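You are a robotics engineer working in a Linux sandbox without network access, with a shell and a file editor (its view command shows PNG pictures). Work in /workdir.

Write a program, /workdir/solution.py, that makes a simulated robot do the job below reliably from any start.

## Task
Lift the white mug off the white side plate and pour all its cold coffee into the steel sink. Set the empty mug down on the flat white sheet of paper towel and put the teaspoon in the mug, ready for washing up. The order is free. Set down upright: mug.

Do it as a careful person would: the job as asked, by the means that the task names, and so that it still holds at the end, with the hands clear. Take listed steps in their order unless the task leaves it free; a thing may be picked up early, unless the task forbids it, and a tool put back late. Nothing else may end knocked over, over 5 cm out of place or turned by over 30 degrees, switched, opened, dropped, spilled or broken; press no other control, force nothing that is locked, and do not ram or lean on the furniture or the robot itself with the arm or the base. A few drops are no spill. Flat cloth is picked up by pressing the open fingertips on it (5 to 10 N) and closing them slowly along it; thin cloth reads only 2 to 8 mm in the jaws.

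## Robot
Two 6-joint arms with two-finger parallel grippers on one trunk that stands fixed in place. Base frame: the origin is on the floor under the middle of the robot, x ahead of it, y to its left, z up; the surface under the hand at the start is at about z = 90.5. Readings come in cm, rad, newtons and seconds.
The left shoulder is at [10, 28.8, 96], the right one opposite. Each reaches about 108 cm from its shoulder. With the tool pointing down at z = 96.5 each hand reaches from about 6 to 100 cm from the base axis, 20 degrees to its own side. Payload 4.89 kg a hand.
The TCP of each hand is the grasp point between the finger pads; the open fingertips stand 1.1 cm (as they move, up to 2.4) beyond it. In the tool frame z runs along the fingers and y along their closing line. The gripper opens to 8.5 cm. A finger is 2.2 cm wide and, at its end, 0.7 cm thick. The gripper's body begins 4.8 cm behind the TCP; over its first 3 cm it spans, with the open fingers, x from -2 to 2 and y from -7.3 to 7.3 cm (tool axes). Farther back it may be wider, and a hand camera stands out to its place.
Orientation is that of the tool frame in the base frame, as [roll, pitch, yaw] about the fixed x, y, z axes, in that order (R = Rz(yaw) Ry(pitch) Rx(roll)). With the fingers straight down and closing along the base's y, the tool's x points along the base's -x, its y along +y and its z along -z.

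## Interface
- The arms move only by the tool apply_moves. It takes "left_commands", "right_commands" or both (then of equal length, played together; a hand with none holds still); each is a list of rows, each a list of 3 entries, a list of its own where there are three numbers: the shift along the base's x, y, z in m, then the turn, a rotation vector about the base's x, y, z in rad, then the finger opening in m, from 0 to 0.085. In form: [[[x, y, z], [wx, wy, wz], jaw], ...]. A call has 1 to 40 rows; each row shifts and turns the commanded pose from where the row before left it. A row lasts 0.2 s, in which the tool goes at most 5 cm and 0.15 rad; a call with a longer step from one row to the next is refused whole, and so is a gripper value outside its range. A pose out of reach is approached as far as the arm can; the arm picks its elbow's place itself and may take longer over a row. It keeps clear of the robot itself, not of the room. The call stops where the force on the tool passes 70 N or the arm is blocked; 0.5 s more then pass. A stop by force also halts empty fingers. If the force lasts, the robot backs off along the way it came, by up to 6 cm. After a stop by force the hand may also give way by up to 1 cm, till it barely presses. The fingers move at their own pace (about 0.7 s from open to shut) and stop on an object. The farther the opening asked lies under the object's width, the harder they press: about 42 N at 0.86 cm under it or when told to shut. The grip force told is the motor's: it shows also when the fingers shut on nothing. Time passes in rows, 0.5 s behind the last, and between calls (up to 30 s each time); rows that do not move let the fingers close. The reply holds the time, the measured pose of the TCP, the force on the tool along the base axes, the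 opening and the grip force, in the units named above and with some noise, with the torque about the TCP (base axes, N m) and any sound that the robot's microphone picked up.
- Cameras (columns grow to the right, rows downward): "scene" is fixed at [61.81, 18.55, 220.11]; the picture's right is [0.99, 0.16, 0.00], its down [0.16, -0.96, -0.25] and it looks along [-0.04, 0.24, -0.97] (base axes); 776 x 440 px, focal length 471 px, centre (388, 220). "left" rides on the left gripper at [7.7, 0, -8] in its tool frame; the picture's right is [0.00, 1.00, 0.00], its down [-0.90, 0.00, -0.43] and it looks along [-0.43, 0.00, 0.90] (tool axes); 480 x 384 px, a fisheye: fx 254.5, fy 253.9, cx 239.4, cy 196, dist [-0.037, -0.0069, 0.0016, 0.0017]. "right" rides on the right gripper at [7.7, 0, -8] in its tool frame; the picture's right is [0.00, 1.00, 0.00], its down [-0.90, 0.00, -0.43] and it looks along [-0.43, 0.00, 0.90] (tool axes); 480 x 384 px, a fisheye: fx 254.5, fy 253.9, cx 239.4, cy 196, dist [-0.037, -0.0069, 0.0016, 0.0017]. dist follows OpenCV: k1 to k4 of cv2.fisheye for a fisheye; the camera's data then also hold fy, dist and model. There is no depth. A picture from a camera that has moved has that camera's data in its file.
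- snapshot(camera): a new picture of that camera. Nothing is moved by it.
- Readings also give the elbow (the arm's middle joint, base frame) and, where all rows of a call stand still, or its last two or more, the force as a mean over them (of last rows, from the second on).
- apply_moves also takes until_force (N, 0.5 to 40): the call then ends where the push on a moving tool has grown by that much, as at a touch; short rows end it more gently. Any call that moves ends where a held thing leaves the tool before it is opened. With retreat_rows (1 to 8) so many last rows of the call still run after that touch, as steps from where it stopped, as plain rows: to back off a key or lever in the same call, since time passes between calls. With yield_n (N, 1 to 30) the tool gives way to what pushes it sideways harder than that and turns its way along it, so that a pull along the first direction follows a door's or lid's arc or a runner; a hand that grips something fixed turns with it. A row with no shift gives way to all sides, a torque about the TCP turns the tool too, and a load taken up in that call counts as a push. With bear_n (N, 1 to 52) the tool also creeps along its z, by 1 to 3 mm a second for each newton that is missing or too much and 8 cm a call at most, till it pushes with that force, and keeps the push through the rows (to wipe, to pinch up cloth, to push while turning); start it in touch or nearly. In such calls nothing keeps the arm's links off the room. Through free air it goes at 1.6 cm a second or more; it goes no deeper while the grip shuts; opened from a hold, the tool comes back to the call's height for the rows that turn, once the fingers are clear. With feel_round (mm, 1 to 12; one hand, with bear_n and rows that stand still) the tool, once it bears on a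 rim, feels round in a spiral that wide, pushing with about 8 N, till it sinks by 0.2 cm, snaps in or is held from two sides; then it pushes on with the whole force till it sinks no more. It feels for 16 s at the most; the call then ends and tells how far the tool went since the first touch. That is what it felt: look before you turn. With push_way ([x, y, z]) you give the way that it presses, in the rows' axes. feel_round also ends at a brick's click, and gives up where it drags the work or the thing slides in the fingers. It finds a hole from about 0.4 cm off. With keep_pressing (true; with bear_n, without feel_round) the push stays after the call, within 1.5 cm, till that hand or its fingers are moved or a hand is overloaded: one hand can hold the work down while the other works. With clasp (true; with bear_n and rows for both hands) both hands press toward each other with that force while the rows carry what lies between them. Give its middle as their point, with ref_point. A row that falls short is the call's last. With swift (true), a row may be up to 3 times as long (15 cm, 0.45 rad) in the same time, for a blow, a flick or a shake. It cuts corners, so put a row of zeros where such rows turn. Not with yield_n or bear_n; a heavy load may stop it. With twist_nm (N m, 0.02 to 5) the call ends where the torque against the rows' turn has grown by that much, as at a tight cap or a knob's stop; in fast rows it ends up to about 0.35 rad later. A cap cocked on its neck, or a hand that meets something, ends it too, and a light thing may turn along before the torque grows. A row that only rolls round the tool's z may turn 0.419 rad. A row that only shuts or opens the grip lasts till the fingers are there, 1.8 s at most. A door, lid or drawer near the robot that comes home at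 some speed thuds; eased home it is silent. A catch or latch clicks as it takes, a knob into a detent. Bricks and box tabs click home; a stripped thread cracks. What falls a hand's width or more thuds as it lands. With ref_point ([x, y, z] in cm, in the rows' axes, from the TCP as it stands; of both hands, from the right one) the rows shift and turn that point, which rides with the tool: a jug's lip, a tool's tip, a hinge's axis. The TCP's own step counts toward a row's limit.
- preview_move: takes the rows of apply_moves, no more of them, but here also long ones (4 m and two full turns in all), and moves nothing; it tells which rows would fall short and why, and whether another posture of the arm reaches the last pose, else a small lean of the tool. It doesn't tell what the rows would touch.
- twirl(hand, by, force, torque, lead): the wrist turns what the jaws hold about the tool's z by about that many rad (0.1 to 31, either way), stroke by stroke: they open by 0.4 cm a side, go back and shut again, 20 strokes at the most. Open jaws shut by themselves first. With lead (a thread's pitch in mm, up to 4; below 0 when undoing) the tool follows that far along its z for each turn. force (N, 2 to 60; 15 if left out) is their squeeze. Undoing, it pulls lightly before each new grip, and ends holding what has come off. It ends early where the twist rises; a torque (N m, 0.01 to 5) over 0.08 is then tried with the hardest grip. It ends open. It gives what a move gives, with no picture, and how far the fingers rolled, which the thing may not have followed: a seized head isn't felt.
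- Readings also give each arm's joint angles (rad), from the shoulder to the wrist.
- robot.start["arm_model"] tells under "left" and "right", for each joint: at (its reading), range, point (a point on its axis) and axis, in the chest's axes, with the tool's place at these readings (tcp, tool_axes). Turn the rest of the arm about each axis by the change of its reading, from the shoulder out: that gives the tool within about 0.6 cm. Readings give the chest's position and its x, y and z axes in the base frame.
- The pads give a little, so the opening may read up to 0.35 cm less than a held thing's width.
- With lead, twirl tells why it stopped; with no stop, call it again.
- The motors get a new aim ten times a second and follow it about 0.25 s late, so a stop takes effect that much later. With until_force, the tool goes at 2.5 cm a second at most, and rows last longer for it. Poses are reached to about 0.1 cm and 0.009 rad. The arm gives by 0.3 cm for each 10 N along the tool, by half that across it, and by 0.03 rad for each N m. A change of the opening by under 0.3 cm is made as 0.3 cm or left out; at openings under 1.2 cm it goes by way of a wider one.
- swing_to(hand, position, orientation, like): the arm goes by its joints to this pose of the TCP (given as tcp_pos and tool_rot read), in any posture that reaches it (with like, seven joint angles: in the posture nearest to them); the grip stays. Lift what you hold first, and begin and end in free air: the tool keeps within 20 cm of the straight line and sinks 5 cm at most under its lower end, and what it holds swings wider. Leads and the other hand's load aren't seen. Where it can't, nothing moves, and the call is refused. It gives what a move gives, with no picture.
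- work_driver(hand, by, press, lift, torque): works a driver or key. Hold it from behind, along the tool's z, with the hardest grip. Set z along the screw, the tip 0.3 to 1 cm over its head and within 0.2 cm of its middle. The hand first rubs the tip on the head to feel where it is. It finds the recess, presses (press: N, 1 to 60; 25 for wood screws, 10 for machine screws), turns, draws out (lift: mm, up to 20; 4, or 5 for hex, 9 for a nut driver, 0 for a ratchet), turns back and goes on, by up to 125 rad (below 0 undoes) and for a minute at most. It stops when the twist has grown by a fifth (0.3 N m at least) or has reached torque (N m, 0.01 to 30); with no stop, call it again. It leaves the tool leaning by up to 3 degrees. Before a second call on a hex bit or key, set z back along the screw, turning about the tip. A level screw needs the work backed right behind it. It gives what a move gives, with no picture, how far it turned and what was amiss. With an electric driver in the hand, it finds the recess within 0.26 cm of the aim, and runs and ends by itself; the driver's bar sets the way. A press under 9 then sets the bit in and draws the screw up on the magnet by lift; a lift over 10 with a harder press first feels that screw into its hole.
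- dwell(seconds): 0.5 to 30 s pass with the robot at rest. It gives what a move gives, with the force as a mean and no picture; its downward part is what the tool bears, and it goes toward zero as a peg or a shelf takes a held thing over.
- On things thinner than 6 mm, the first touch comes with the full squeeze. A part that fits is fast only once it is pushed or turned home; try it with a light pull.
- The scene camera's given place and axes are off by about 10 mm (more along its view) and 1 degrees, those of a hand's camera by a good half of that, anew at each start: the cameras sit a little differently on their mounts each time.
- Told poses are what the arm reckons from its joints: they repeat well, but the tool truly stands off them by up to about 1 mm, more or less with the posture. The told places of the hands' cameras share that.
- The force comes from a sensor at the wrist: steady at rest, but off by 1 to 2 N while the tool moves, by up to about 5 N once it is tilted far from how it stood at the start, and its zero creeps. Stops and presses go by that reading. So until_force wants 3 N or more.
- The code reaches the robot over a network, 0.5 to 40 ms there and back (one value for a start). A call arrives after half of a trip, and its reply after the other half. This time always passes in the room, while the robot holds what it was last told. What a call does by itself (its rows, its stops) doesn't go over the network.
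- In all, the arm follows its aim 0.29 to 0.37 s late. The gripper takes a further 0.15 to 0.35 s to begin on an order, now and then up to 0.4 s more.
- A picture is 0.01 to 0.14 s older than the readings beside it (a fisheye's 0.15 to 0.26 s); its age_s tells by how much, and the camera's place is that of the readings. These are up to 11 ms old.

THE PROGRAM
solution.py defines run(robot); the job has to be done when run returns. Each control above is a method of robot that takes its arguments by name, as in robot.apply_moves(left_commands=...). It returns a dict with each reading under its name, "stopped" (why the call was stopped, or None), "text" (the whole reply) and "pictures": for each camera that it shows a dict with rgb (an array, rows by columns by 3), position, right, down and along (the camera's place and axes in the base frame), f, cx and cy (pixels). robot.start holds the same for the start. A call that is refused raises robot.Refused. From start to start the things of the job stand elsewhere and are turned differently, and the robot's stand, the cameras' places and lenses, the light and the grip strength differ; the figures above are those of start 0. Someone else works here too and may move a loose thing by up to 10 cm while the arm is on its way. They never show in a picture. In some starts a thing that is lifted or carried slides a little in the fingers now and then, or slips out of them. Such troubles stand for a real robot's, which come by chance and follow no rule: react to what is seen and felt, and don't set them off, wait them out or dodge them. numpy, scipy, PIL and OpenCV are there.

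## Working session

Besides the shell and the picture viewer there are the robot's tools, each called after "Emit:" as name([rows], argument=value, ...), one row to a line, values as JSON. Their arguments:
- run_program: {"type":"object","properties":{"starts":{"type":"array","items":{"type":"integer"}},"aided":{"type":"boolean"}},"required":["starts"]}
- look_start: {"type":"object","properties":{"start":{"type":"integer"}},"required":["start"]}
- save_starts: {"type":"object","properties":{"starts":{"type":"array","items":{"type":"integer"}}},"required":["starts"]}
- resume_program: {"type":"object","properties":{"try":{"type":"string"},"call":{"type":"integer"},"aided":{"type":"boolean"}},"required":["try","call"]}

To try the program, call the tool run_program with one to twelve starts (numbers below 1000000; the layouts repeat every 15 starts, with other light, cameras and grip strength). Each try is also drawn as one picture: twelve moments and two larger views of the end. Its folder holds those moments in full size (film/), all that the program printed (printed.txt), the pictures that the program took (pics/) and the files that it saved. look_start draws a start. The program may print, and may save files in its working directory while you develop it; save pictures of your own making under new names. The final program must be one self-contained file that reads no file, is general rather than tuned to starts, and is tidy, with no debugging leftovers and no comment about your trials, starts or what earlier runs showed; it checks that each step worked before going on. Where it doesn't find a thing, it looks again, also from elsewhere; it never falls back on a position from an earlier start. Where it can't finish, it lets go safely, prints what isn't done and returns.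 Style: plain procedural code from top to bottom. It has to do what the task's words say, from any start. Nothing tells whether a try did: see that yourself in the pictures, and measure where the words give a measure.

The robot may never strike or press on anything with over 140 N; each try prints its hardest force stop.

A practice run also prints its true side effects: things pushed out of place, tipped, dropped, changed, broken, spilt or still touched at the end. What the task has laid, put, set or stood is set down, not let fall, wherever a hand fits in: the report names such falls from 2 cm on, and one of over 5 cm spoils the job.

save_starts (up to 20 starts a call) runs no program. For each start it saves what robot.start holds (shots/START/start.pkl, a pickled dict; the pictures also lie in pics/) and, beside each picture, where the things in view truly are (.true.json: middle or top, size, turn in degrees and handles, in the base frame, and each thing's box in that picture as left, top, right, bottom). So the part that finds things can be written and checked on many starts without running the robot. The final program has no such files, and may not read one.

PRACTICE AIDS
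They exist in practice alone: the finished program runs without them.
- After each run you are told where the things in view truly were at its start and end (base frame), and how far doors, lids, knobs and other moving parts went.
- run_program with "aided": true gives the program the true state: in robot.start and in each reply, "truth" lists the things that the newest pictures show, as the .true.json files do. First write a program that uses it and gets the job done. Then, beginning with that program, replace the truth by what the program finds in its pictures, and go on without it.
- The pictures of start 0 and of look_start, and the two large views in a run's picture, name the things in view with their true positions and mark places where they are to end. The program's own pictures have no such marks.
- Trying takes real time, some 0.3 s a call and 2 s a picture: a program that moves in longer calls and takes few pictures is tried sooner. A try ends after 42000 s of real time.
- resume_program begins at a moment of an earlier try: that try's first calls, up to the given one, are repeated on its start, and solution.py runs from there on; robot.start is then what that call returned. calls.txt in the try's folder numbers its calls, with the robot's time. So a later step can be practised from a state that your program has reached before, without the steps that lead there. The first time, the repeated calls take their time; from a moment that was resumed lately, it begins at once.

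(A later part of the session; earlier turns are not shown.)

Emit:
run_program(starts=[58,59,60,61,62,63,64,65,66,67,68,69])

```text
start 58: the program ran to its end; ended at 233 s after 111 calls; force stops 0; side effects: none; picture: runs/026_start58/film.png
truly, at the start (base frame, cm): mug middle [85.7, 19.2, 96.4], turned -135.0 degrees; kitchen sink middle [45.3, 82.1, 70.8], turned -45.0 degrees; paper towel middle [70.7, 38.9, 90.5], its own corners [[68.8, 52.2, 90.5], [57.4, 37.0, 90.5], [72.6, 25.6, 90.5], [84.0, 40.8, 90.5]], 100% lying open; teaspoon middle [50.3, 34.9, 91.2], turned -38.0 degrees; copier copy key middle [41.0, -48.1, 110.2], slid to -0.0 (shut 0.0, open 0.2); copier scan key middle [37.9, -51.3, 110.2], slid to -0.0 (shut 0.0, open 0.2); copier clean key middle [40.2, -47.3, 107.0], slid to -0.0 (shut 0.0, open 0.2); copier stop key middle [37.0, -50.5, 107.0], slid to -0.0 (shut 0.0, open 0.2); copier lid middle [61.5, -56.4, 116.4], turned to -0.0 degrees (shut 0.0, open 43.0); copier ink door middle [30.9, -57.6, 100.9], turned to 0.0 degrees (shut 0.0, open 105.0); copier middle [57.2, -58.6, 101.9], turned -135.0 degrees; ink cartridge middle [35.7, -62.6, 100.3], turned -135.0 degrees; copier paper drawer middle [53.5, -54.9, 93.3], slid to 0.0 (shut 0.0, open 28.0); paper stack middle [56.6, -58.0, 92.9], turned -135.0 degrees
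truly, at the end (base frame, cm): mug middle [71.3, 37.4, 95.8], turned -68.0 degrees; kitchen sink middle [45.3, 82.1, 70.8], turned -45.0 degrees; paper towel middle [70.7, 38.9, 90.5], its own corners [[68.8, 52.2, 90.5], [57.4, 37.0, 90.5], [72.6, 25.6, 90.5], [84.0, 40.8, 90.5]], 100% lying open; teaspoon middle [72.5, 39.3, 97.7], turned -179.0 degrees; copier copy key middle [41.0, -48.1, 110.2], slid to -0.0 (shut 0.0, open 0.2); copier scan key middle [37.9, -51.3, 110.2], slid to -0.0 (shut 0.0, open 0.2); copier clean key middle [40.2, -47.3, 107.0], slid to -0.0 (shut 0.0, open 0.2); copier stop key middle [37.0, -50.5, 107.0], slid to -0.0 (shut 0.0, open 0.2); copier lid middle [61.5, -56.4, 116.4], turned to -0.0 degrees (shut 0.0, open 43.0); copier ink door middle [30.9, -57.6, 100.9], turned to 0.0 degrees (shut 0.0, open 105.0); copier middle [57.2, -58.6, 101.9], turned -135.0 degrees; ink cartridge middle [35.7, -62.6, 100.3], turned -135.0 degrees; copier paper drawer middle [53.5, -54.9, 93.3], slid to 0.0 (shut 0.0, open 28.0); paper towel roll middle [92.1, 59.6, 105.7], turned -135.0 degrees; paper towel stand middle [92.1, 59.6, 108.8], turned -135.0 degrees; side plate middle [87.0, 20.5, 91.5], turned -135.0 degrees
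truly, parts that move: copier copy key slides from 0 (shut) to 2 (open) mm: -0 at the start, -0 to -0 on the way, -0 at the end; copier scan key slides from 0 (shut) to 2 (open) mm: -0 at the start, -0 to -0 on the way, -0 at the end; copier clean key slides from 0 (shut) to 2 (open) mm: -0 at the start, -0 to -0 on the way, -0 at the end; copier stop key slides from 0 (shut) to 2 (open) mm: -0 at the start, -0 to -0 on the way, -0 at the end; copier lid turns from 0 (shut) to 43 (open) degrees: -0 at the start, -0 to -0 on the way, -0 at the end; copier ink door turns from 0 (shut) to 105 (open) degrees: 0 at the start, 0 to 0 on the way, 0 at the end; copier paper drawer slides from 0 (shut) to 280 (open) mm: 0 at the start, 0 to 0 on the way, 0 at the end; kitchen sink faucet lever turns from 0 (shut) to 28 (open) degrees: -0 at the start, -0 to -0 on the way, -0 at the end
Done: the mug stands empty on the paper towel, with the teaspoon in it.

start 59: the program ran to its end; ended at 307 s after 169 calls; force stops 0; side effects: none; picture: runs/026_start59/film.png
truly, at the start (base frame, cm): mug middle [89.2, 15.7, 96.4], turned -135.0 degrees; kitchen sink middle [48.9, 78.6, 70.8], turned -45.0 degrees; paper towel middle [74.2, 35.4, 90.5], its own corners [[72.4, 48.7, 90.5], [60.9, 33.5, 90.5], [76.1, 22.1, 90.5], [87.5, 37.2, 90.5]], 100% lying open; teaspoon middle [61.7, 25.6, 91.2], turned -6.0 degrees; copier copy key middle [44.6, -51.6, 110.2], slid to -0.0 (shut 0.0, open 0.2); copier scan key middle [41.4, -54.8, 110.2], slid to -0.0 (shut 0.0, open 0.2); copier clean key middle [43.8, -50.8, 107.0], slid to -0.0 (shut 0.0, open 0.2); copier stop key middle [40.6, -54.0, 107.0], slid to -0.0 (shut 0.0, open 0.2); copier lid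 middle [65.0, -60.0, 116.4], turned to -0.0 degrees (shut 0.0, open 43.0); copier ink door middle [34.4, -61.1, 100.9], turned to 0.0 degrees (shut 0.0, open 105.0); ink cartridge middle [39.3, -66.1, 100.3], turned -135.0 degrees; copier middle [60.7, -62.1, 101.9], turned -135.0 degrees; copier paper drawer middle [57.1, -58.5, 93.3], slid to 0.0 (shut 0.0, open 28.0); paper stack middle [60.1, -61.5, 92.9], turned -135.0 degrees
truly, at the end (base frame, cm): mug middle [74.8, 33.9, 95.8], turned -68.0 degrees; kitchen sink middle [48.9, 78.6, 70.8], turned -45.0 degrees; paper towel middle [74.2, 35.4, 90.5], its own corners [[72.4, 48.7, 90.5], [60.9, 33.5, 90.5], [76.1, 22.1, 90.5], [87.5, 37.3, 90.5]], 100% lying open; teaspoon middle [75.5, 35.6, 97.5], turned -179.0 degrees; copier copy key middle [44.6, -51.6, 110.2], slid to -0.0 (shut 0.0, open 0.2); copier scan key middle [41.4, -54.8, 110.2], slid to -0.0 (shut 0.0, open 0.2); copier clean key middle [43.8, -50.8, 107.0], slid to -0.0 (shut 0.0, open 0.2); copier stop key middle [40.6, -54.0, 107.0], slid to -0.0 (shut 0.0, open 0.2); copier lid middle [65.0, -60.0, 116.4], turned to -0.0 degrees (shut 0.0, open 43.0); copier ink door middle [34.4, -61.1, 100.9], turned to 0.0 degrees (shut 0.0, open 105.0); ink cartridge middle [39.3, -66.1, 100.3], turned -135.0 degrees; copier middle [60.7, -62.1, 101.9], turned -135.0 degrees; paper towel roll middle [95.6, 56.0, 105.7], turned -135.0 degrees; paper towel stand middle [95.6, 56.0, 108.8], turned -135.0 degrees; side plate middle [90.5, 17.0, 91.5], turned -135.0 degrees; mug middle [102.4, 36.2, 95.8], turned -45.0 degrees
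truly, parts that move: copier copy key slides from 0 (shut) to 2 (open) mm: -0 at the start, -0 to -0 on the way, -0 at the end; copier scan key slides from 0 (shut) to 2 (open) mm: -0 at the start, -0 to -0 on the way, -0 at the end; copier clean key slides from 0 (shut) to 2 (open) mm: -0 at the start, -0 to -0 on the way, -0 at the end; copier stop key slides from 0 (shut) to 2 (open) mm: -0 at the start, -0 to -0 on the way, -0 at the end; copier lid turns from 0 (shut) to 43 (open) degrees: -0 at the start, -0 to -0 on the way, -0 at the end; copier ink door turns from 0 (shut) to 105 (open) degrees: 0 at the start, 0 to 0 on the way, 0 at the end; copier paper drawer slides from 0 (shut) to 280 (open) mm: 0 at the start, 0 to 0 on the way, 0 at the end; kitchen sink faucet lever turns from 0 (shut) to 28 (open) degrees: -0 at the start, -0 to -0 on the way, -0 at the end
Done: the mug stands empty on the paper towel, with the teaspoon in it.

start 60: the program ran to its end; ended at 190 s after 93 calls; force stops 0; side effects: none; picture: runs/026_start60/film.png
truly, at the start (base frame, cm): mug middle [85.7, 19.2, 96.4], turned -135.0 degrees; kitchen sink middle [45.3, 82.1, 70.8], turned -45.0 degrees; paper towel middle [70.7, 38.9, 90.5], its own corners [[68.8, 52.2, 90.5], [57.4, 37.0, 90.5], [72.6, 25.6, 90.5], [84.0, 40.8, 90.5]], 100% lying open; teaspoon middle [50.8, 40.7, 91.2], turned 11.0 degrees; copier copy key middle [41.0, -48.1, 110.2], slid to -0.0 (shut 0.0, open 0.2); copier scan key middle [37.8, -51.3, 110.2], slid to -0.0 (shut 0.0, open 0.2); copier clean key middle [40.2, -47.3, 107.0], slid to -0.0 (shut 0.0, open 0.2); copier stop key middle [37.0, -50.5, 107.0], slid to -0.0 (shut 0.0, open 0.2); copier lid middle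 [61.5, -56.5, 116.4], turned to -0.0 degrees (shut 0.0, open 43.0); copier ink door middle [30.9, -57.6, 100.9], turned to 0.0 degrees (shut 0.0, open 105.0); copier middle [57.2, -58.6, 101.9], turned -135.0 degrees; ink cartridge middle [35.7, -62.6, 100.3], turned -135.0 degrees; copier paper drawer middle [53.5, -54.9, 93.3], slid to 0.0 (shut 0.0, open 28.0); paper stack middle [56.6, -58.0, 92.9], turned -135.0 degrees
truly, at the end (base frame, cm): mug middle [71.4, 37.5, 95.8], turned -68.0 degrees; kitchen sink middle [45.3, 82.1, 70.8], turned -45.0 degrees; paper towel middle [70.7, 38.9, 90.5], its own corners [[68.8, 52.2, 90.5], [57.4, 37.0, 90.5], [72.6, 25.6, 90.5], [84.0, 40.8, 90.5]], 100% lying open; teaspoon middle [72.5, 39.2, 97.6], turned -179.0 degrees; copier copy key middle [41.0, -48.1, 110.2], slid to -0.0 (shut 0.0, open 0.2); copier scan key middle [37.8, -51.3, 110.2], slid to -0.0 (shut 0.0, open 0.2); copier clean key middle [40.2, -47.3, 107.0], slid to -0.0 (shut 0.0, open 0.2); copier stop key middle [37.0, -50.5, 107.0], slid to -0.0 (shut 0.0, open 0.2); copier lid middle [61.5, -56.5, 116.4], turned to -0.0 degrees (shut 0.0, open 43.0); copier ink door middle [30.9, -57.6, 100.9], turned to 0.0 degrees (shut 0.0, open 105.0); copier middle [57.2, -58.6, 101.9], turned -135.0 degrees; ink cartridge middle [35.7, -62.6, 100.3], turned -135.0 degrees; paper towel roll middle [92.1, 59.5, 105.7], turned -135.0 degrees; copier paper drawer middle [53.5, -54.9, 93.3], slid to 0.0 (shut 0.0, open 28.0); paper towel stand middle [92.1, 59.5, 108.8], turned -135.0 degrees; side plate middle [87.0, 20.5, 91.5], turned -135.0 degrees
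truly, parts that move: copier copy key slides from 0 (shut) to 2 (open) mm: -0 at the start, -0 to -0 on the way, -0 at the end; copier scan key slides from 0 (shut) to 2 (open) mm: -0 at the start, -0 to -0 on the way, -0 at the end; copier clean key slides from 0 (shut) to 2 (open) mm: -0 at the start, -0 to -0 on the way, -0 at the end; copier stop key slides from 0 (shut) to 2 (open) mm: -0 at the start, -0 to -0 on the way, -0 at the end; copier lid turns from 0 (shut) to 43 (open) degrees: -0 at the start, -0 to -0 on the way, -0 at the end; copier ink door turns from 0 (shut) to 105 (open) degrees: 0 at the start, 0 to 0 on the way, 0 at the end; copier paper drawer slides from 0 (shut) to 280 (open) mm: 0 at the start, 0 to 0 on the way, 0 at the end
Done: the mug stands empty on the paper towel, with the teaspoon in it.

start 61: the program ran to its end; ended at 186 s after 88 calls; force stops 0; side effects: none; picture: runs/026_start61/film.png
truly, at the start (base frame, cm): mug middle [85.7, 19.2, 96.4], turned -135.0 degrees; kitchen sink middle [45.3, 82.1, 70.8], turned -45.0 degrees; paper towel middle [70.7, 38.9, 90.5], its own corners [[68.8, 52.2, 90.5], [57.4, 37.0, 90.5], [72.6, 25.6, 90.5], [84.0, 40.8, 90.5]], 100% lying open; teaspoon middle [63.4, 27.9, 91.2], turned -34.0 degrees; copier copy key middle [41.0, -48.1, 110.2], slid to -0.0 (shut 0.0, open 0.2); copier scan key middle [37.9, -51.3, 110.2], slid to -0.0 (shut 0.0, open 0.2); copier clean key middle [40.2, -47.3, 107.0], slid to -0.0 (shut 0.0, open 0.2); copier stop key middle [37.0, -50.5, 107.0], slid to -0.0 (shut 0.0, open 0.2); copier lid middle [61.5, -56.4, 116.4], turned to -0.0 degrees (shut 0.0, open 43.0); copier ink door middle [30.9, -57.6, 100.9], turned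 to 0.0 degrees (shut 0.0, open 105.0); copier middle [57.2, -58.6, 101.9], turned -135.0 degrees; ink cartridge middle [35.7, -62.6, 100.3], turned -135.0 degrees; copier paper drawer middle [53.5, -54.9, 93.3], slid to 0.0 (shut 0.0, open 28.0); paper stack middle [56.6, -58.0, 92.9], turned -135.0 degrees
truly, at the end (base frame, cm): mug middle [72.0, 37.7, 95.8], turned -69.0 degrees; kitchen sink middle [45.3, 82.1, 70.8], turned -45.0 degrees; paper towel middle [70.7, 38.9, 90.5], its own corners [[68.8, 52.2, 90.5], [57.4, 37.0, 90.5], [72.6, 25.6, 90.5], [84.0, 40.8, 90.5]], 100% lying open; teaspoon middle [73.0, 39.4, 97.6], turned -179.0 degrees; copier copy key middle [41.0, -48.1, 110.2], slid to -0.0 (shut 0.0, open 0.2); copier scan key middle [37.9, -51.3, 110.2], slid to -0.0 (shut 0.0, open 0.2); copier clean key middle [40.2, -47.3, 107.0], slid to -0.0 (shut 0.0, open 0.2); copier stop key middle [37.0, -50.5, 107.0], slid to -0.0 (shut 0.0, open 0.2); copier lid middle [61.5, -56.4, 116.4], turned to -0.0 degrees (shut 0.0, open 43.0); copier ink door middle [30.9, -57.6, 100.9], turned to 0.0 degrees (shut 0.0, open 105.0); copier middle [57.2, -58.6, 101.9], turned -135.0 degrees; paper towel roll middle [92.1, 59.6, 105.7], turned -135.0 degrees; ink cartridge middle [35.7, -62.6, 100.3], turned -135.0 degrees; paper towel stand middle [92.1, 59.6, 108.8], turned -135.0 degrees; side plate middle [87.0, 20.5, 91.5], turned -135.0 degrees; mug middle [98.9, 39.7, 95.8], turned -45.0 degrees
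truly, parts that move: copier copy key slides from 0 (shut) to 2 (open) mm: -0 at the start, -0 to -0 on the way, -0 at the end; copier scan key slides from 0 (shut) to 2 (open) mm: -0 at the start, -0 to -0 on the way, -0 at the end; copier clean key slides from 0 (shut) to 2 (open) mm: -0 at the start, -0 to -0 on the way, -0 at the end; copier stop key slides from 0 (shut) to 2 (open) mm: -0 at the start, -0 to -0 on the way, -0 at the end; copier lid turns from 0 (shut) to 43 (open) degrees: -0 at the start, -0 to -0 on the way, -0 at the end; copier ink door turns from 0 (shut) to 105 (open) degrees: 0 at the start, 0 to 0 on the way, 0 at the end; copier paper drawer slides from 0 (shut) to 280 (open) mm: 0 at the start, 0 to 0 on the way, 0 at the end; kitchen sink faucet lever turns from 0 (shut) to 28 (open) degrees: -0 at the start, -0 to -0 on the way, -0 at the end
Done: the mug stands empty on the paper towel, with the teaspoon in it.

start 62: the program ran to its end; ended at 183 s after 94 calls; force stops 0; side effects: none; picture: runs/026_start62/film.png
truly, at the start (base frame, cm): mug middle [82.1, 22.7, 96.4], turned -135.0 degrees; kitchen sink middle [41.8, 85.6, 70.8], turned -45.0 degrees; paper towel middle [67.2, 42.4, 90.5], its own corners [[65.3, 55.7, 90.5], [53.9, 40.6, 90.5], [69.0, 29.1, 90.5], [80.5, 44.3, 90.5]], 100% lying open; teaspoon middle [52.3, 42.6, 91.2], turned 21.0 degrees; copier copy key middle [37.5, -44.6, 110.2], slid to -0.0 (shut 0.0, open 0.2); copier scan key middle [34.3, -47.7, 110.2], slid to -0.0 (shut 0.0, open 0.2); copier clean key middle [36.7, -43.7, 107.0], slid to -0.0 (shut 0.0, open 0.2); copier stop key middle [33.5, -46.9, 107.0], slid to -0.0 (shut 0.0, open 0.2); copier ink door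 middle [27.3, -54.1, 100.9], turned to 0.0 degrees (shut 0.0, open 105.0); ink cartridge middle [32.2, -59.0, 100.3], turned -135.0 degrees; copier lid middle [58.0, -52.9, 116.4], turned to -0.0 degrees (shut 0.0, open 43.0); copier middle [53.6, -55.0, 101.9], turned -135.0 degrees; copier paper drawer middle [50.0, -51.4, 93.3], slid to 0.0 (shut 0.0, open 28.0); paper stack middle [53.0, -54.4, 92.9], turned -135.0 degrees
truly, at the end (base frame, cm): mug middle [68.6, 41.8, 95.8], turned -68.0 degrees; kitchen sink middle [41.8, 85.6, 70.8], turned -45.0 degrees; paper towel middle [67.2, 42.4, 90.5], its own corners [[65.3, 55.7, 90.5], [53.9, 40.6, 90.5], [69.0, 29.1, 90.5], [80.5, 44.3, 90.5]], 100% lying open; teaspoon middle [69.7, 43.5, 97.7], turned -178.0 degrees; copier copy key middle [37.5, -44.6, 110.2], slid to -0.0 (shut 0.0, open 0.2); copier scan key middle [34.3, -47.7, 110.2], slid to -0.0 (shut 0.0, open 0.2); copier clean key middle [36.7, -43.7, 107.0], slid to -0.0 (shut 0.0, open 0.2); copier stop key middle [33.5, -46.9, 107.0], slid to -0.0 (shut 0.0, open 0.2); copier ink door middle [27.3, -54.1, 100.9], turned to 0.0 degrees (shut 0.0, open 105.0); ink cartridge middle [32.2, -59.0, 100.3], turned -135.0 degrees; copier lid middle [58.0, -52.9, 116.4], turned to -0.0 degrees (shut 0.0, open 43.0); paper towel roll middle [88.5, 63.1, 105.7], turned -135.0 degrees; paper towel stand middle [88.5, 63.1, 108.8], turned -135.0 degrees; mug middle [95.4, 43.2, 95.8], turned -45.0 degrees; side plate middle [83.4, 24.1, 91.5], turned -135.0 degrees; copier middle [53.6, -55.0, 101.9], turned -135.0 degrees
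truly, parts that move: copier copy key slides from 0 (shut) to 2 (open) mm: -0 at the start, -0 to -0 on the way, -0 at the end; copier scan key slides from 0 (shut) to 2 (open) mm: -0 at the start, -0 to -0 on the way, -0 at the end; copier clean key slides from 0 (shut) to 2 (open) mm: -0 at the start, -0 to -0 on the way, -0 at the end; copier stop key slides from 0 (shut) to 2 (open) mm: -0 at the start, -0 to -0 on the way, -0 at the end; copier ink door turns from 0 (shut) to 105 (open) degrees: 0 at the start, 0 to 0 on the way, 0 at the end; copier lid turns from 0 (shut) to 43 (open) degrees: -0 at the start, -0 to -0 on the way, -0 at the end; copier paper drawer slides from 0 (shut) to 280 (open) mm: 0 at the start, 0 to 0 on the way, 0 at the end
Done: the mug stands empty on the paper towel, with the teaspoon in it.

start 63: the program ran to its end; ended at 173 s after 87 calls; force stops 0; side effects: none; picture: runs/026_start63/film.png
truly, at the start (base frame, cm): mug middle [85.7, 19.2, 96.4], turned -135.0 degrees; kitchen sink middle [45.3, 82.1, 70.8], turned -45.0 degrees; paper towel middle [70.7, 38.9, 90.5], its own corners [[68.8, 52.2, 90.5], [57.4, 37.0, 90.5], [72.6, 25.6, 90.5], [84.0, 40.8, 90.5]], 100% lying open; teaspoon middle [56.4, 42.7, 91.2], turned 155.0 degrees; copier copy key middle [41.0, -48.1, 110.2], slid to -0.0 (shut 0.0, open 0.2); copier scan key middle [37.9, -51.3, 110.2], slid to -0.0 (shut 0.0, open 0.2); copier clean key middle [40.2, -47.3, 107.0], slid to -0.0 (shut 0.0, open 0.2); copier stop key middle [37.0, -50.5, 107.0], slid to -0.0 (shut 0.0, open 0.2); copier lid middle [61.5, -56.4, 116.4], turned to -0.0 degrees (shut 0.0, open 43.0); copier ink door middle [30.9, -57.6, 100.9], turned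 to 0.0 degrees (shut 0.0, open 105.0); copier middle [57.2, -58.6, 101.9], turned -135.0 degrees; ink cartridge middle [35.7, -62.6, 100.3], turned -135.0 degrees; copier paper drawer middle [53.5, -54.9, 93.3], slid to 0.0 (shut 0.0, open 28.0); paper stack middle [56.6, -58.0, 92.9], turned -135.0 degrees
truly, at the end (base frame, cm): mug middle [74.7, 37.7, 95.8], turned -69.0 degrees; kitchen sink middle [45.3, 82.1, 70.8], turned -45.0 degrees; paper towel middle [70.7, 38.9, 90.5], its own corners [[68.8, 52.2, 90.5], [57.4, 37.0, 90.5], [72.6, 25.6, 90.5], [84.0, 40.8, 90.5]], 100% lying open; teaspoon middle [75.5, 39.4, 97.5], turned 179.0 degrees; copier copy key middle [41.0, -48.1, 110.2], slid to -0.0 (shut 0.0, open 0.2); copier scan key middle [37.9, -51.3, 110.2], slid to -0.0 (shut 0.0, open 0.2); copier clean key middle [40.2, -47.3, 107.0], slid to -0.0 (shut 0.0, open 0.2); copier stop key middle [37.0, -50.5, 107.0], slid to -0.0 (shut 0.0, open 0.2); copier lid middle [61.5, -56.4, 116.4], turned to -0.0 degrees (shut 0.0, open 43.0); copier ink door middle [30.9, -57.6, 100.9], turned to 0.0 degrees (shut 0.0, open 105.0); copier middle [57.2, -58.6, 101.9], turned -135.0 degrees; ink cartridge middle [35.7, -62.6, 100.3], turned -135.0 degrees; paper towel roll middle [92.1, 59.6, 105.7], turned -135.0 degrees; paper towel stand middle [92.1, 59.6, 108.8], turned -135.0 degrees; mug middle [98.9, 39.7, 95.8], turned -45.0 degrees; side plate middle [87.0, 20.5, 91.5], turned -135.0 degrees
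truly, parts that move: copier copy key slides from 0 (shut) to 2 (open) mm: -0 at the start, -0 to -0 on the way, -0 at the end; copier scan key slides from 0 (shut) to 2 (open) mm: -0 at the start, -0 to -0 on the way, -0 at the end; copier clean key slides from 0 (shut) to 2 (open) mm: -0 at the start, -0 to -0 on the way, -0 at the end; copier stop key slides from 0 (shut) to 2 (open) mm: -0 at the start, -0 to -0 on the way, -0 at the end; copier lid turns from 0 (shut) to 43 (open) degrees: -0 at the start, -0 to -0 on the way, -0 at the end; copier ink door turns from 0 (shut) to 105 (open) degrees: 0 at the start, 0 to 0 on the way, 0 at the end; copier paper drawer slides from 0 (shut) to 280 (open) mm: 0 at the start, 0 to 0 on the way, 0 at the end; kitchen sink faucet lever turns from 0 (shut) to 28 (open) degrees: -0 at the start, -0 to -0 on the way, -0 at the end
Done: the mug stands empty on the paper towel, with the teaspoon in it.

start 64: the program ran to its end; ended at 174 s after 90 calls; force stops 0; side effects: none; picture: runs/026_start64/film.png
truly, at the start (base frame, cm): mug middle [89.2, 15.7, 96.4], turned -135.0 degrees; kitchen sink middle [48.9, 78.6, 70.8], turned -45.0 degrees; paper towel middle [74.2, 35.4, 90.5], its own corners [[72.4, 48.7, 90.5], [60.9, 33.5, 90.5], [76.1, 22.1, 90.5], [87.5, 37.2, 90.5]], 100% lying open; teaspoon middle [50.8, 32.1, 91.2], turned 152.0 degrees; copier copy key middle [44.6, -51.6, 110.2], slid to -0.0 (shut 0.0, open 0.2); copier scan key middle [41.4, -54.8, 110.2], slid to -0.0 (shut 0.0, open 0.2); copier clean key middle [43.7, -50.8, 107.0], slid to -0.0 (shut 0.0, open 0.2); copier stop key middle [40.6, -54.0, 107.0], slid to -0.0 (shut 0.0, open 0.2); copier lid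 middle [65.0, -60.0, 116.4], turned to -0.0 degrees (shut 0.0, open 43.0); copier ink door middle [34.4, -61.1, 100.9], turned to 0.0 degrees (shut 0.0, open 105.0); ink cartridge middle [39.2, -66.1, 100.3], turned -135.0 degrees; copier middle [60.7, -62.1, 101.9], turned -135.0 degrees; copier paper drawer middle [57.1, -58.5, 93.3], slid to 0.0 (shut 0.0, open 28.0); paper stack middle [60.1, -61.5, 92.9], turned -135.0 degrees
truly, at the end (base frame, cm): mug middle [75.1, 33.7, 95.8], turned -69.0 degrees; kitchen sink middle [48.9, 78.6, 70.8], turned -45.0 degrees; paper towel middle [74.2, 35.4, 90.5], its own corners [[72.4, 48.7, 90.5], [60.9, 33.5, 90.5], [76.1, 22.1, 90.5], [87.5, 37.2, 90.5]], 100% lying open; teaspoon middle [76.0, 35.6, 97.6], turned -180.0 degrees; copier copy key middle [44.6, -51.6, 110.2], slid to -0.0 (shut 0.0, open 0.2); copier scan key middle [41.4, -54.8, 110.2], slid to -0.0 (shut 0.0, open 0.2); copier clean key middle [43.7, -50.8, 107.0], slid to -0.0 (shut 0.0, open 0.2); copier stop key middle [40.6, -54.0, 107.0], slid to -0.0 (shut 0.0, open 0.2); copier lid middle [65.0, -60.0, 116.4], turned to -0.0 degrees (shut 0.0, open 43.0); copier ink door middle [34.4, -61.1, 100.9], turned to 0.0 degrees (shut 0.0, open 105.0); paper towel roll middle [95.6, 56.0, 105.7], turned -135.0 degrees; paper towel stand middle [95.6, 56.0, 108.8], turned -135.0 degrees; side plate middle [90.5, 17.0, 91.5], turned -135.0 degrees; ink cartridge middle [39.2, -66.1, 100.3], turned -135.0 degrees; mug middle [102.4, 36.2, 95.8], turned -45.0 degrees; copier middle [60.7, -62.1, 101.9], turned -135.0 degrees
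truly, parts that move: copier copy key slides from 0 (shut) to 2 (open) mm: -0 at the start, -0 to -0 on the way, -0 at the end; copier scan key slides from 0 (shut) to 2 (open) mm: -0 at the start, -0 to -0 on the way, -0 at the end; copier clean key slides from 0 (shut) to 2 (open) mm: -0 at the start, -0 to -0 on the way, -0 at the end; copier stop key slides from 0 (shut) to 2 (open) mm: -0 at the start, -0 to -0 on the way, -0 at the end; copier lid turns from 0 (shut) to 43 (open) degrees: -0 at the start, -0 to -0 on the way, -0 at the end; copier ink door turns from 0 (shut) to 105 (open) degrees: 0 at the start, 0 to 0 on the way, 0 at the end; copier paper drawer slides from 0 (shut) to 280 (open) mm: 0 at the start, 0 to 0 on the way, 0 at the end; kitchen sink faucet lever turns from 0 (shut) to 28 (open) degrees: -0 at the start, -0 to -0 on the way, -0 at the end
Done: the mug stands empty on the paper towel, with the teaspoon in it.

start 65: the program ran to its end; ended at 171 s after 87 calls; force stops 0; side effects: none; picture: runs/026_start65/film.png
truly, at the start (base frame, cm): mug middle [82.1, 22.7, 96.4], turned -135.0 degrees; kitchen sink middle [41.8, 85.6, 70.8], turned -45.0 degrees; paper towel middle [67.2, 42.4, 90.5], its own corners [[65.3, 55.7, 90.5], [53.9, 40.6, 90.5], [69.0, 29.1, 90.5], [80.5, 44.3, 90.5]], 100% lying open; teaspoon middle [52.7, 41.2, 91.2], turned 62.0 degrees
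truly, at the end (base frame, cm): mug middle [67.7, 40.9, 95.8], turned -69.0 degrees; kitchen sink middle [41.8, 85.6, 70.8], turned -45.0 degrees; paper towel middle [67.2, 42.4, 90.5], its own corners [[65.3, 55.7, 90.5], [53.9, 40.6, 90.5], [69.0, 29.1, 90.5], [80.5, 44.3, 90.5]], 100% lying open; teaspoon middle [68.6, 42.7, 97.6], turned 179.0 degrees; paper towel roll middle [88.5, 63.1, 105.7], turned -135.0 degrees; paper towel stand middle [88.5, 63.1, 108.8], turned -135.0 degrees; side plate middle [83.4, 24.0, 91.5], turned -135.0 degrees; mug middle [95.4, 43.2, 95.8], turned -45.0 degrees; tumbler middle [75.7, 67.2, 96.3], turned -135.0 degrees; sweetener box middle [105.4, 34.6, 94.0], turned -105.0 degrees
Done: the mug stands empty on the paper towel, with the teaspoon in it.

start 66: the program ran to its end; ended at 172 s after 90 calls; force stops 0; side effects: none; picture: runs/026_start66/film.png
truly, at the start (base frame, cm): mug middle [85.7, 19.2, 96.4], turned -135.0 degrees; kitchen sink middle [45.3, 82.1, 70.8], turned -45.0 degrees; paper towel middle [70.7, 38.9, 90.5], its own corners [[68.8, 52.2, 90.5], [57.4, 37.0, 90.5], [72.6, 25.6, 90.5], [84.0, 40.8, 90.5]], 100% lying open; teaspoon middle [49.9, 40.9, 91.2], turned 136.0 degrees; copier copy key middle [41.0, -48.1, 110.2], slid to -0.0 (shut 0.0, open 0.2); copier scan key middle [37.8, -51.3, 110.2], slid to -0.0 (shut 0.0, open 0.2); copier clean key middle [40.2, -47.3, 107.0], slid to -0.0 (shut 0.0, open 0.2); copier stop key middle [37.0, -50.5, 107.0], slid to -0.0 (shut 0.0, open 0.2); copier lid middle [61.5, -56.5, 116.4], turned to -0.0 degrees (shut 0.0, open 43.0); copier ink door middle [30.9, -57.6, 100.9], turned to 0.0 degrees (shut 0.0, open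 105.0); copier middle [57.2, -58.6, 101.9], turned -135.0 degrees; ink cartridge middle [35.7, -62.6, 100.3], turned -135.0 degrees; copier paper drawer middle [53.5, -54.9, 93.3], slid to 0.0 (shut 0.0, open 28.0); paper stack middle [56.6, -58.0, 92.9], turned -135.0 degrees
truly, at the end (base frame, cm): mug middle [71.5, 37.2, 95.8], turned -69.0 degrees; kitchen sink middle [45.3, 82.1, 70.8], turned -45.0 degrees; paper towel middle [70.7, 38.9, 90.5], its own corners [[68.8, 52.2, 90.5], [57.4, 37.0, 90.5], [72.6, 25.6, 90.5], [84.0, 40.8, 90.5]], 100% lying open; teaspoon middle [72.3, 38.9, 97.5], turned 179.0 degrees; copier copy key middle [41.0, -48.1, 110.2], slid to -0.0 (shut 0.0, open 0.2); copier scan key middle [37.8, -51.3, 110.2], slid to -0.0 (shut 0.0, open 0.2); copier clean key middle [40.2, -47.3, 107.0], slid to -0.0 (shut 0.0, open 0.2); copier stop key middle [37.0, -50.5, 107.0], slid to -0.0 (shut 0.0, open 0.2); copier lid middle [61.5, -56.5, 116.4], turned to -0.0 degrees (shut 0.0, open 43.0); copier ink door middle [30.9, -57.6, 100.9], turned to 0.0 degrees (shut 0.0, open 105.0); copier middle [57.2, -58.6, 101.9], turned -135.0 degrees; ink cartridge middle [35.7, -62.6, 100.3], turned -135.0 degrees; copier paper drawer middle [53.5, -54.9, 93.3], slid to 0.0 (shut 0.0, open 28.0); paper towel roll middle [92.1, 59.5, 105.7], turned -135.0 degrees; side plate middle [87.0, 20.5, 91.5], turned -135.0 degrees; paper towel stand middle [92.1, 59.5, 108.8], turned -135.0 degrees
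truly, parts that move: copier copy key slides from 0 (shut) to 2 (open) mm: -0 at the start, -0 to -0 on the way, -0 at the end; copier scan key slides from 0 (shut) to 2 (open) mm: -0 at the start, -0 to -0 on the way, -0 at the end; copier clean key slides from 0 (shut) to 2 (open) mm: -0 at the start, -0 to -0 on the way, -0 at the end; copier stop key slides from 0 (shut) to 2 (open) mm: -0 at the start, -0 to -0 on the way, -0 at the end; copier lid turns from 0 (shut) to 43 (open) degrees: -0 at the start, -0 to -0 on the way, -0 at the end; copier ink door turns from 0 (shut) to 105 (open) degrees: 0 at the start, 0 to 0 on the way, 0 at the end; copier paper drawer slides from 0 (shut) to 280 (open) mm: 0 at the start, 0 to 0 on the way, 0 at the end; kitchen sink faucet lever turns from 0 (shut) to 28 (open) degrees: -0 at the start, -0 to -0 on the way, -0 at the end
Done: the mug stands empty on the paper towel, with the teaspoon in it.

start 67: the program ran to its end; ended at 170 s after 87 calls; force stops 0; side effects: none; picture: runs/026_start67/film.png
truly, at the start (base frame, cm): mug middle [85.7, 19.2, 96.4], turned -135.0 degrees; kitchen sink middle [45.3, 82.1, 70.8], turned -45.0 degrees; paper towel middle [70.7, 38.9, 90.5], its own corners [[68.8, 52.2, 90.5], [57.4, 37.0, 90.5], [72.6, 25.6, 90.5], [84.0, 40.8, 90.5]], 100% lying open; teaspoon middle [67.2, 17.8, 91.2], turned 153.0 degrees; copier copy key middle [41.0, -48.1, 110.2], slid to -0.0 (shut 0.0, open 0.2); copier scan key middle [37.9, -51.3, 110.2], slid to -0.0 (shut 0.0, open 0.2); copier clean key middle [40.2, -47.3, 107.0], slid to -0.0 (shut 0.0, open 0.2); copier stop key middle [37.0, -50.5, 107.0], slid to -0.0 (shut 0.0, open 0.2); copier lid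 middle [61.5, -56.4, 116.4], turned to -0.0 degrees (shut 0.0, open 43.0); copier ink door middle [30.9, -57.6, 100.9], turned to 0.0 degrees (shut 0.0, open 105.0); ink cartridge middle [35.7, -62.6, 100.3], turned -135.0 degrees; copier middle [57.2, -58.6, 101.9], turned -135.0 degrees; copier paper drawer middle [53.5, -54.9, 93.3], slid to 0.0 (shut 0.0, open 28.0); paper stack middle [56.6, -58.0, 92.9], turned -135.0 degrees
truly, at the end (base frame, cm): mug middle [71.3, 37.3, 95.8], turned -67.0 degrees; kitchen sink middle [45.3, 82.1, 70.8], turned -45.0 degrees; paper towel middle [70.7, 38.9, 90.5], its own corners [[68.8, 52.2, 90.5], [57.4, 37.0, 90.5], [72.6, 25.6, 90.5], [84.0, 40.8, 90.5]], 100% lying open; teaspoon middle [72.1, 39.1, 97.5], turned -180.0 degrees; copier copy key middle [41.0, -48.1, 110.2], slid to -0.0 (shut 0.0, open 0.2); copier scan key middle [37.9, -51.3, 110.2], slid to -0.0 (shut 0.0, open 0.2); copier clean key middle [40.2, -47.3, 107.0], slid to -0.0 (shut 0.0, open 0.2); copier stop key middle [37.0, -50.5, 107.0], slid to -0.0 (shut 0.0, open 0.2); copier lid middle [61.5, -56.4, 116.4], turned to -0.0 degrees (shut 0.0, open 43.0); copier ink door middle [30.9, -57.6, 100.9], turned to 0.0 degrees (shut 0.0, open 105.0); ink cartridge middle [35.7, -62.6, 100.3], turned -135.0 degrees; copier middle [57.2, -58.6, 101.9], turned -135.0 degrees; copier paper drawer middle [53.5, -54.9, 93.3], slid to 0.0 (shut 0.0, open 28.0); paper towel roll middle [92.1, 59.6, 105.7], turned -135.0 degrees; paper stack middle [56.6, -58.0, 92.9], turned -135.0 degrees; paper towel stand middle [92.1, 59.6, 108.8], turned -135.0 degrees
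truly, parts that move: copier copy key slides from 0 (shut) to 2 (open) mm: -0 at the start, -0 to -0 on the way, -0 at the end; copier scan key slides from 0 (shut) to 2 (open) mm: -0 at the start, -0 to -0 on the way, -0 at the end; copier clean key slides from 0 (shut) to 2 (open) mm: -0 at the start, -0 to -0 on the way, -0 at the end; copier stop key slides from 0 (shut) to 2 (open) mm: -0 at the start, -0 to -0 on the way, -0 at the end; copier lid turns from 0 (shut) to 43 (open) degrees: -0 at the start, -0 to -0 on the way, -0 at the end; copier ink door turns from 0 (shut) to 105 (open) degrees: 0 at the start, 0 to 0 on the way, 0 at the end; copier paper drawer slides from 0 (shut) to 280 (open) mm: 0 at the start, 0 to 0 on the way, 0 at the end
Done: the mug stands empty on the paper towel, with the teaspoon in it.

start 68: the program ran to its end; ended at 185 s after 88 calls; force stops 0; side effects: none; picture: runs/026_start68/film.png
truly, at the start (base frame, cm): mug middle [85.7, 19.2, 96.4], turned -135.0 degrees; kitchen sink middle [45.3, 82.1, 70.8], turned -45.0 degrees; paper towel middle [70.7, 38.9, 90.5], its own corners [[68.8, 52.2, 90.5], [57.4, 37.0, 90.5], [72.6, 25.6, 90.5], [84.0, 40.8, 90.5]], 100% lying open; teaspoon middle [55.4, 42.7, 91.2], turned -55.0 degrees; copier copy key middle [41.0, -48.1, 110.2], slid to -0.0 (shut 0.0, open 0.2); copier scan key middle [37.9, -51.3, 110.2], slid to -0.0 (shut 0.0, open 0.2); copier clean key middle [40.2, -47.3, 107.0], slid to -0.0 (shut 0.0, open 0.2); copier stop key middle [37.0, -50.5, 107.0], slid to -0.0 (shut 0.0, open 0.2); copier lid middle [61.5, -56.4, 116.4], turned to -0.0 degrees (shut 0.0, open 43.0); copier ink door middle [30.9, -57.6, 100.9], turned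 to 0.0 degrees (shut 0.0, open 105.0); copier middle [57.2, -58.6, 101.9], turned -135.0 degrees; ink cartridge middle [35.7, -62.6, 100.3], turned -135.0 degrees; copier paper drawer middle [53.5, -54.9, 93.3], slid to 0.0 (shut 0.0, open 28.0); paper stack middle [56.6, -58.0, 92.9], turned -135.0 degrees
truly, at the end (base frame, cm): mug middle [71.4, 37.5, 95.8], turned -68.0 degrees; kitchen sink middle [45.3, 82.1, 70.8], turned -45.0 degrees; paper towel middle [70.7, 38.9, 90.5], its own corners [[68.8, 52.2, 90.5], [57.4, 37.0, 90.5], [72.6, 25.6, 90.5], [84.0, 40.8, 90.5]], 100% lying open; teaspoon middle [72.4, 39.3, 97.6], turned -179.0 degrees; copier copy key middle [41.0, -48.1, 110.2], slid to -0.0 (shut 0.0, open 0.2); copier scan key middle [37.9, -51.3, 110.2], slid to -0.0 (shut 0.0, open 0.2); copier clean key middle [40.2, -47.3, 107.0], slid to -0.0 (shut 0.0, open 0.2); copier stop key middle [37.0, -50.5, 107.0], slid to -0.0 (shut 0.0, open 0.2); copier lid middle [61.5, -56.4, 116.4], turned to -0.0 degrees (shut 0.0, open 43.0); copier ink door middle [30.9, -57.6, 100.9], turned to 0.0 degrees (shut 0.0, open 105.0); copier middle [57.2, -58.6, 101.9], turned -135.0 degrees; ink cartridge middle [35.7, -62.6, 100.3], turned -135.0 degrees; copier paper drawer middle [53.5, -54.9, 93.3], slid to 0.0 (shut 0.0, open 28.0); paper towel roll middle [92.1, 59.6, 105.7], turned -135.0 degrees; paper towel stand middle [92.1, 59.6, 108.8], turned -135.0 degrees; side plate middle [87.0, 20.5, 91.5], turned -135.0 degrees
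truly, parts that move: copier copy key slides from 0 (shut) to 2 (open) mm: -0 at the start, -0 to -0 on the way, -0 at the end; copier scan key slides from 0 (shut) to 2 (open) mm: -0 at the start, -0 to -0 on the way, -0 at the end; copier clean key slides from 0 (shut) to 2 (open) mm: -0 at the start, -0 to -0 on the way, -0 at the end; copier stop key slides from 0 (shut) to 2 (open) mm: -0 at the start, -0 to -0 on the way, -0 at the end; copier lid turns from 0 (shut) to 43 (open) degrees: -0 at the start, -0 to -0 on the way, -0 at the end; copier ink door turns from 0 (shut) to 105 (open) degrees: 0 at the start, 0 to 0 on the way, 0 at the end; copier paper drawer slides from 0 (shut) to 280 (open) mm: 0 at the start, 0 to 0 on the way, 0 at the end
Done: the mug stands empty on the paper towel, with the teaspoon in it.

start 69: the program ran to its end; ended at 188 s after 88 calls; force stops 0; side effects: none; picture: runs/026_start69/film.png
truly, at the start (base frame, cm): mug middle [89.2, 15.7, 96.4], turned -135.0 degrees; kitchen sink middle [48.9, 78.6, 70.8], turned -45.0 degrees; paper towel middle [74.2, 35.4, 90.5], its own corners [[72.4, 48.7, 90.5], [60.9, 33.5, 90.5], [76.1, 22.1, 90.5], [87.5, 37.2, 90.5]], 100% lying open; teaspoon middle [65.1, 23.1, 91.2], turned -30.0 degrees; copier copy key middle [44.6, -51.6, 110.2], slid to -0.0 (shut 0.0, open 0.2); copier scan key middle [41.4, -54.8, 110.2], slid to -0.0 (shut 0.0, open 0.2); copier clean key middle [43.8, -50.8, 107.0], slid to -0.0 (shut 0.0, open 0.2); copier stop key middle [40.6, -54.0, 107.0], slid to -0.0 (shut 0.0, open 0.2); copier lid middle [65.0, -60.0, 116.4], turned to -0.0 degrees (shut 0.0, open 43.0); copier ink door middle [34.4, -61.1, 100.9], turned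 to 0.0 degrees (shut 0.0, open 105.0); ink cartridge middle [39.3, -66.1, 100.3], turned -135.0 degrees; copier middle [60.7, -62.1, 101.9], turned -135.0 degrees; copier paper drawer middle [57.1, -58.5, 93.3], slid to 0.0 (shut 0.0, open 28.0)
truly, at the end (base frame, cm): mug middle [75.0, 33.7, 95.8], turned -67.0 degrees; kitchen sink middle [48.9, 78.6, 70.8], turned -45.0 degrees; paper towel middle [74.2, 35.4, 90.5], its own corners [[72.4, 48.7, 90.5], [60.9, 33.5, 90.5], [76.1, 22.1, 90.5], [87.5, 37.2, 90.5]], 100% lying open; teaspoon middle [75.8, 35.5, 97.5], turned 178.0 degrees; copier copy key middle [44.6, -51.6, 110.2], slid to -0.0 (shut 0.0, open 0.2); copier scan key middle [41.4, -54.8, 110.2], slid to -0.0 (shut 0.0, open 0.2); copier clean key middle [43.8, -50.8, 107.0], slid to -0.0 (shut 0.0, open 0.2); copier stop key middle [40.6, -54.0, 107.0], slid to -0.0 (shut 0.0, open 0.2); copier lid middle [65.0, -60.0, 116.4], turned to -0.0 degrees (shut 0.0, open 43.0); copier ink door middle [34.4, -61.1, 100.9], turned to 0.0 degrees (shut 0.0, open 105.0); ink cartridge middle [39.3, -66.1, 100.3], turned -135.0 degrees; copier middle [60.7, -62.1, 101.9], turned -135.0 degrees; paper towel roll middle [95.6, 56.0, 105.7], turned -135.0 degrees; side plate middle [90.5, 17.0, 91.5], turned -135.0 degrees; paper towel stand middle [95.6, 56.0, 108.8], turned -135.0 degrees; mug middle [102.4, 36.2, 95.8], turned -45.0 degrees
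truly, parts that move: copier copy key slides from 0 (shut) to 2 (open) mm: -0 at the start, -0 to -0 on the way, -0 at the end; copier scan key slides from 0 (shut) to 2 (open) mm: -0 at the start, -0 to -0 on the way, -0 at the end; copier clean key slides from 0 (shut) to 2 (open) mm: -0 at the start, -0 to -0 on the way, -0 at the end; copier stop key slides from 0 (shut) to 2 (open) mm: -0 at the start, -0 to -0 on the way, -0 at the end; copier lid turns from 0 (shut) to 43 (open) degrees: -0 at the start, -0 to -0 on the way, -0 at the end; copier ink door turns from 0 (shut) to 105 (open) degrees: 0 at the start, 0 to 0 on the way, 0 at the end; copier paper drawer slides from 0 (shut) to 280 (open) mm: 0 at the start, 0 to 0 on the way, 0 at the end
Done: the mug stands empty on the paper towel, with the teaspoon in it.
```

```bash
cd /workdir; head -c 900 runs/026_start59/calls.txt; echo; echo ....; cut -c1-150 runs/026_start59/calls.txt | sed -n '30,169p' | grep -v "snapshot\|preview" | head -5; python - <<'E'
import glob,cv2,numpy as np
tiles=[]
for r in sorted(glob.glob('/workdir/runs/026_start*')):
    a=cv2.imread(sorted(glob.glob(r+'/pics/*_left.png'))[-1])[92:312,130:350]
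    f=sorted(glob.glob(r+'/film/*'));
    cv2.putText(a,r[-7:],(2,14),0,0.5,(0,0,255),1)
    tiles.append(a)
print(f)
cv2.imwrite('/workdir/dev/m0.png',np.vstack([np.hstack(tiles[:6]),np.hstack(tiles[6:])]))
E
```

```text
1 5.2 s apply_moves
2 6.1 s apply_moves
3 6.1 s snapshot
4 10.3 s apply_moves
5 11.2 s apply_moves
6 11.2 s snapshot
7 16.3 s apply_moves
8 17.2 s apply_moves
9 17.2 s snapshot
10 24.3 s apply_moves
11 25.2 s apply_moves
12 25.2 s snapshot
13 29.6 s apply_moves
14 30.5 s apply_moves
15 30.6 s snapshot
16 36.1 s apply_moves
17 37.0 s apply_moves
18 37.0 s snapshot
19 41.6 s preview_move
20 47.6 s apply_moves
21 48.5 s apply_moves
22 48.5 s snapshot
23 48.8 s preview_move
24 50.5 s apply_moves
25 51.4 s apply_moves
26 51.4 s snapshot
27 55.0 s apply_moves
28 55.8 s apply_moves
29 55.9 s snapshot
30 59.0 s apply_moves
31 60.6 s apply_moves
32 61.5 s apply_moves
33 61.5 s snapshot
34 63.5 s apply_moves
35 64.4 s apply_moves
36 64.4 s snapshot
37 65.7 s apply_moves
38 67.6 s apply_moves
39 69.2 s apply_moves
40 71.7 s apply_moves
41 73.0 s apply_moves
42 73.0 s preview_move
43 74.7 s apply_mo
....
30 59.0 s apply_moves
31 60.6 s apply_moves
32 61.5 s apply_moves
34 63.5 s apply_moves
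35 64.4 s apply_moves
['/workdir/runs/026_start69/film/00_0s.png', '/workdir/runs/026_start69/film/01_11s.png', '/workdir/runs/026_start69/film/02_24s.png', '/workdir/runs/026_start69/film/03_35s.png', '/workdir/runs/026_start69/film/04_48s.png', '/workdir/runs/026_start69/film/05_74s.png', '/workdir/runs/026_start69/film/06_99s.png', '/workdir/runs/026_start69/film/07_112s.png', '/workdir/runs/026_start69/film/08_131s.png', '/workdir/runs/026_start69/film/09_148s.png', '/workdir/runs/026_start69/film/10_172s.png', '/workdir/runs/026_start69/film/11_188s.png']
```

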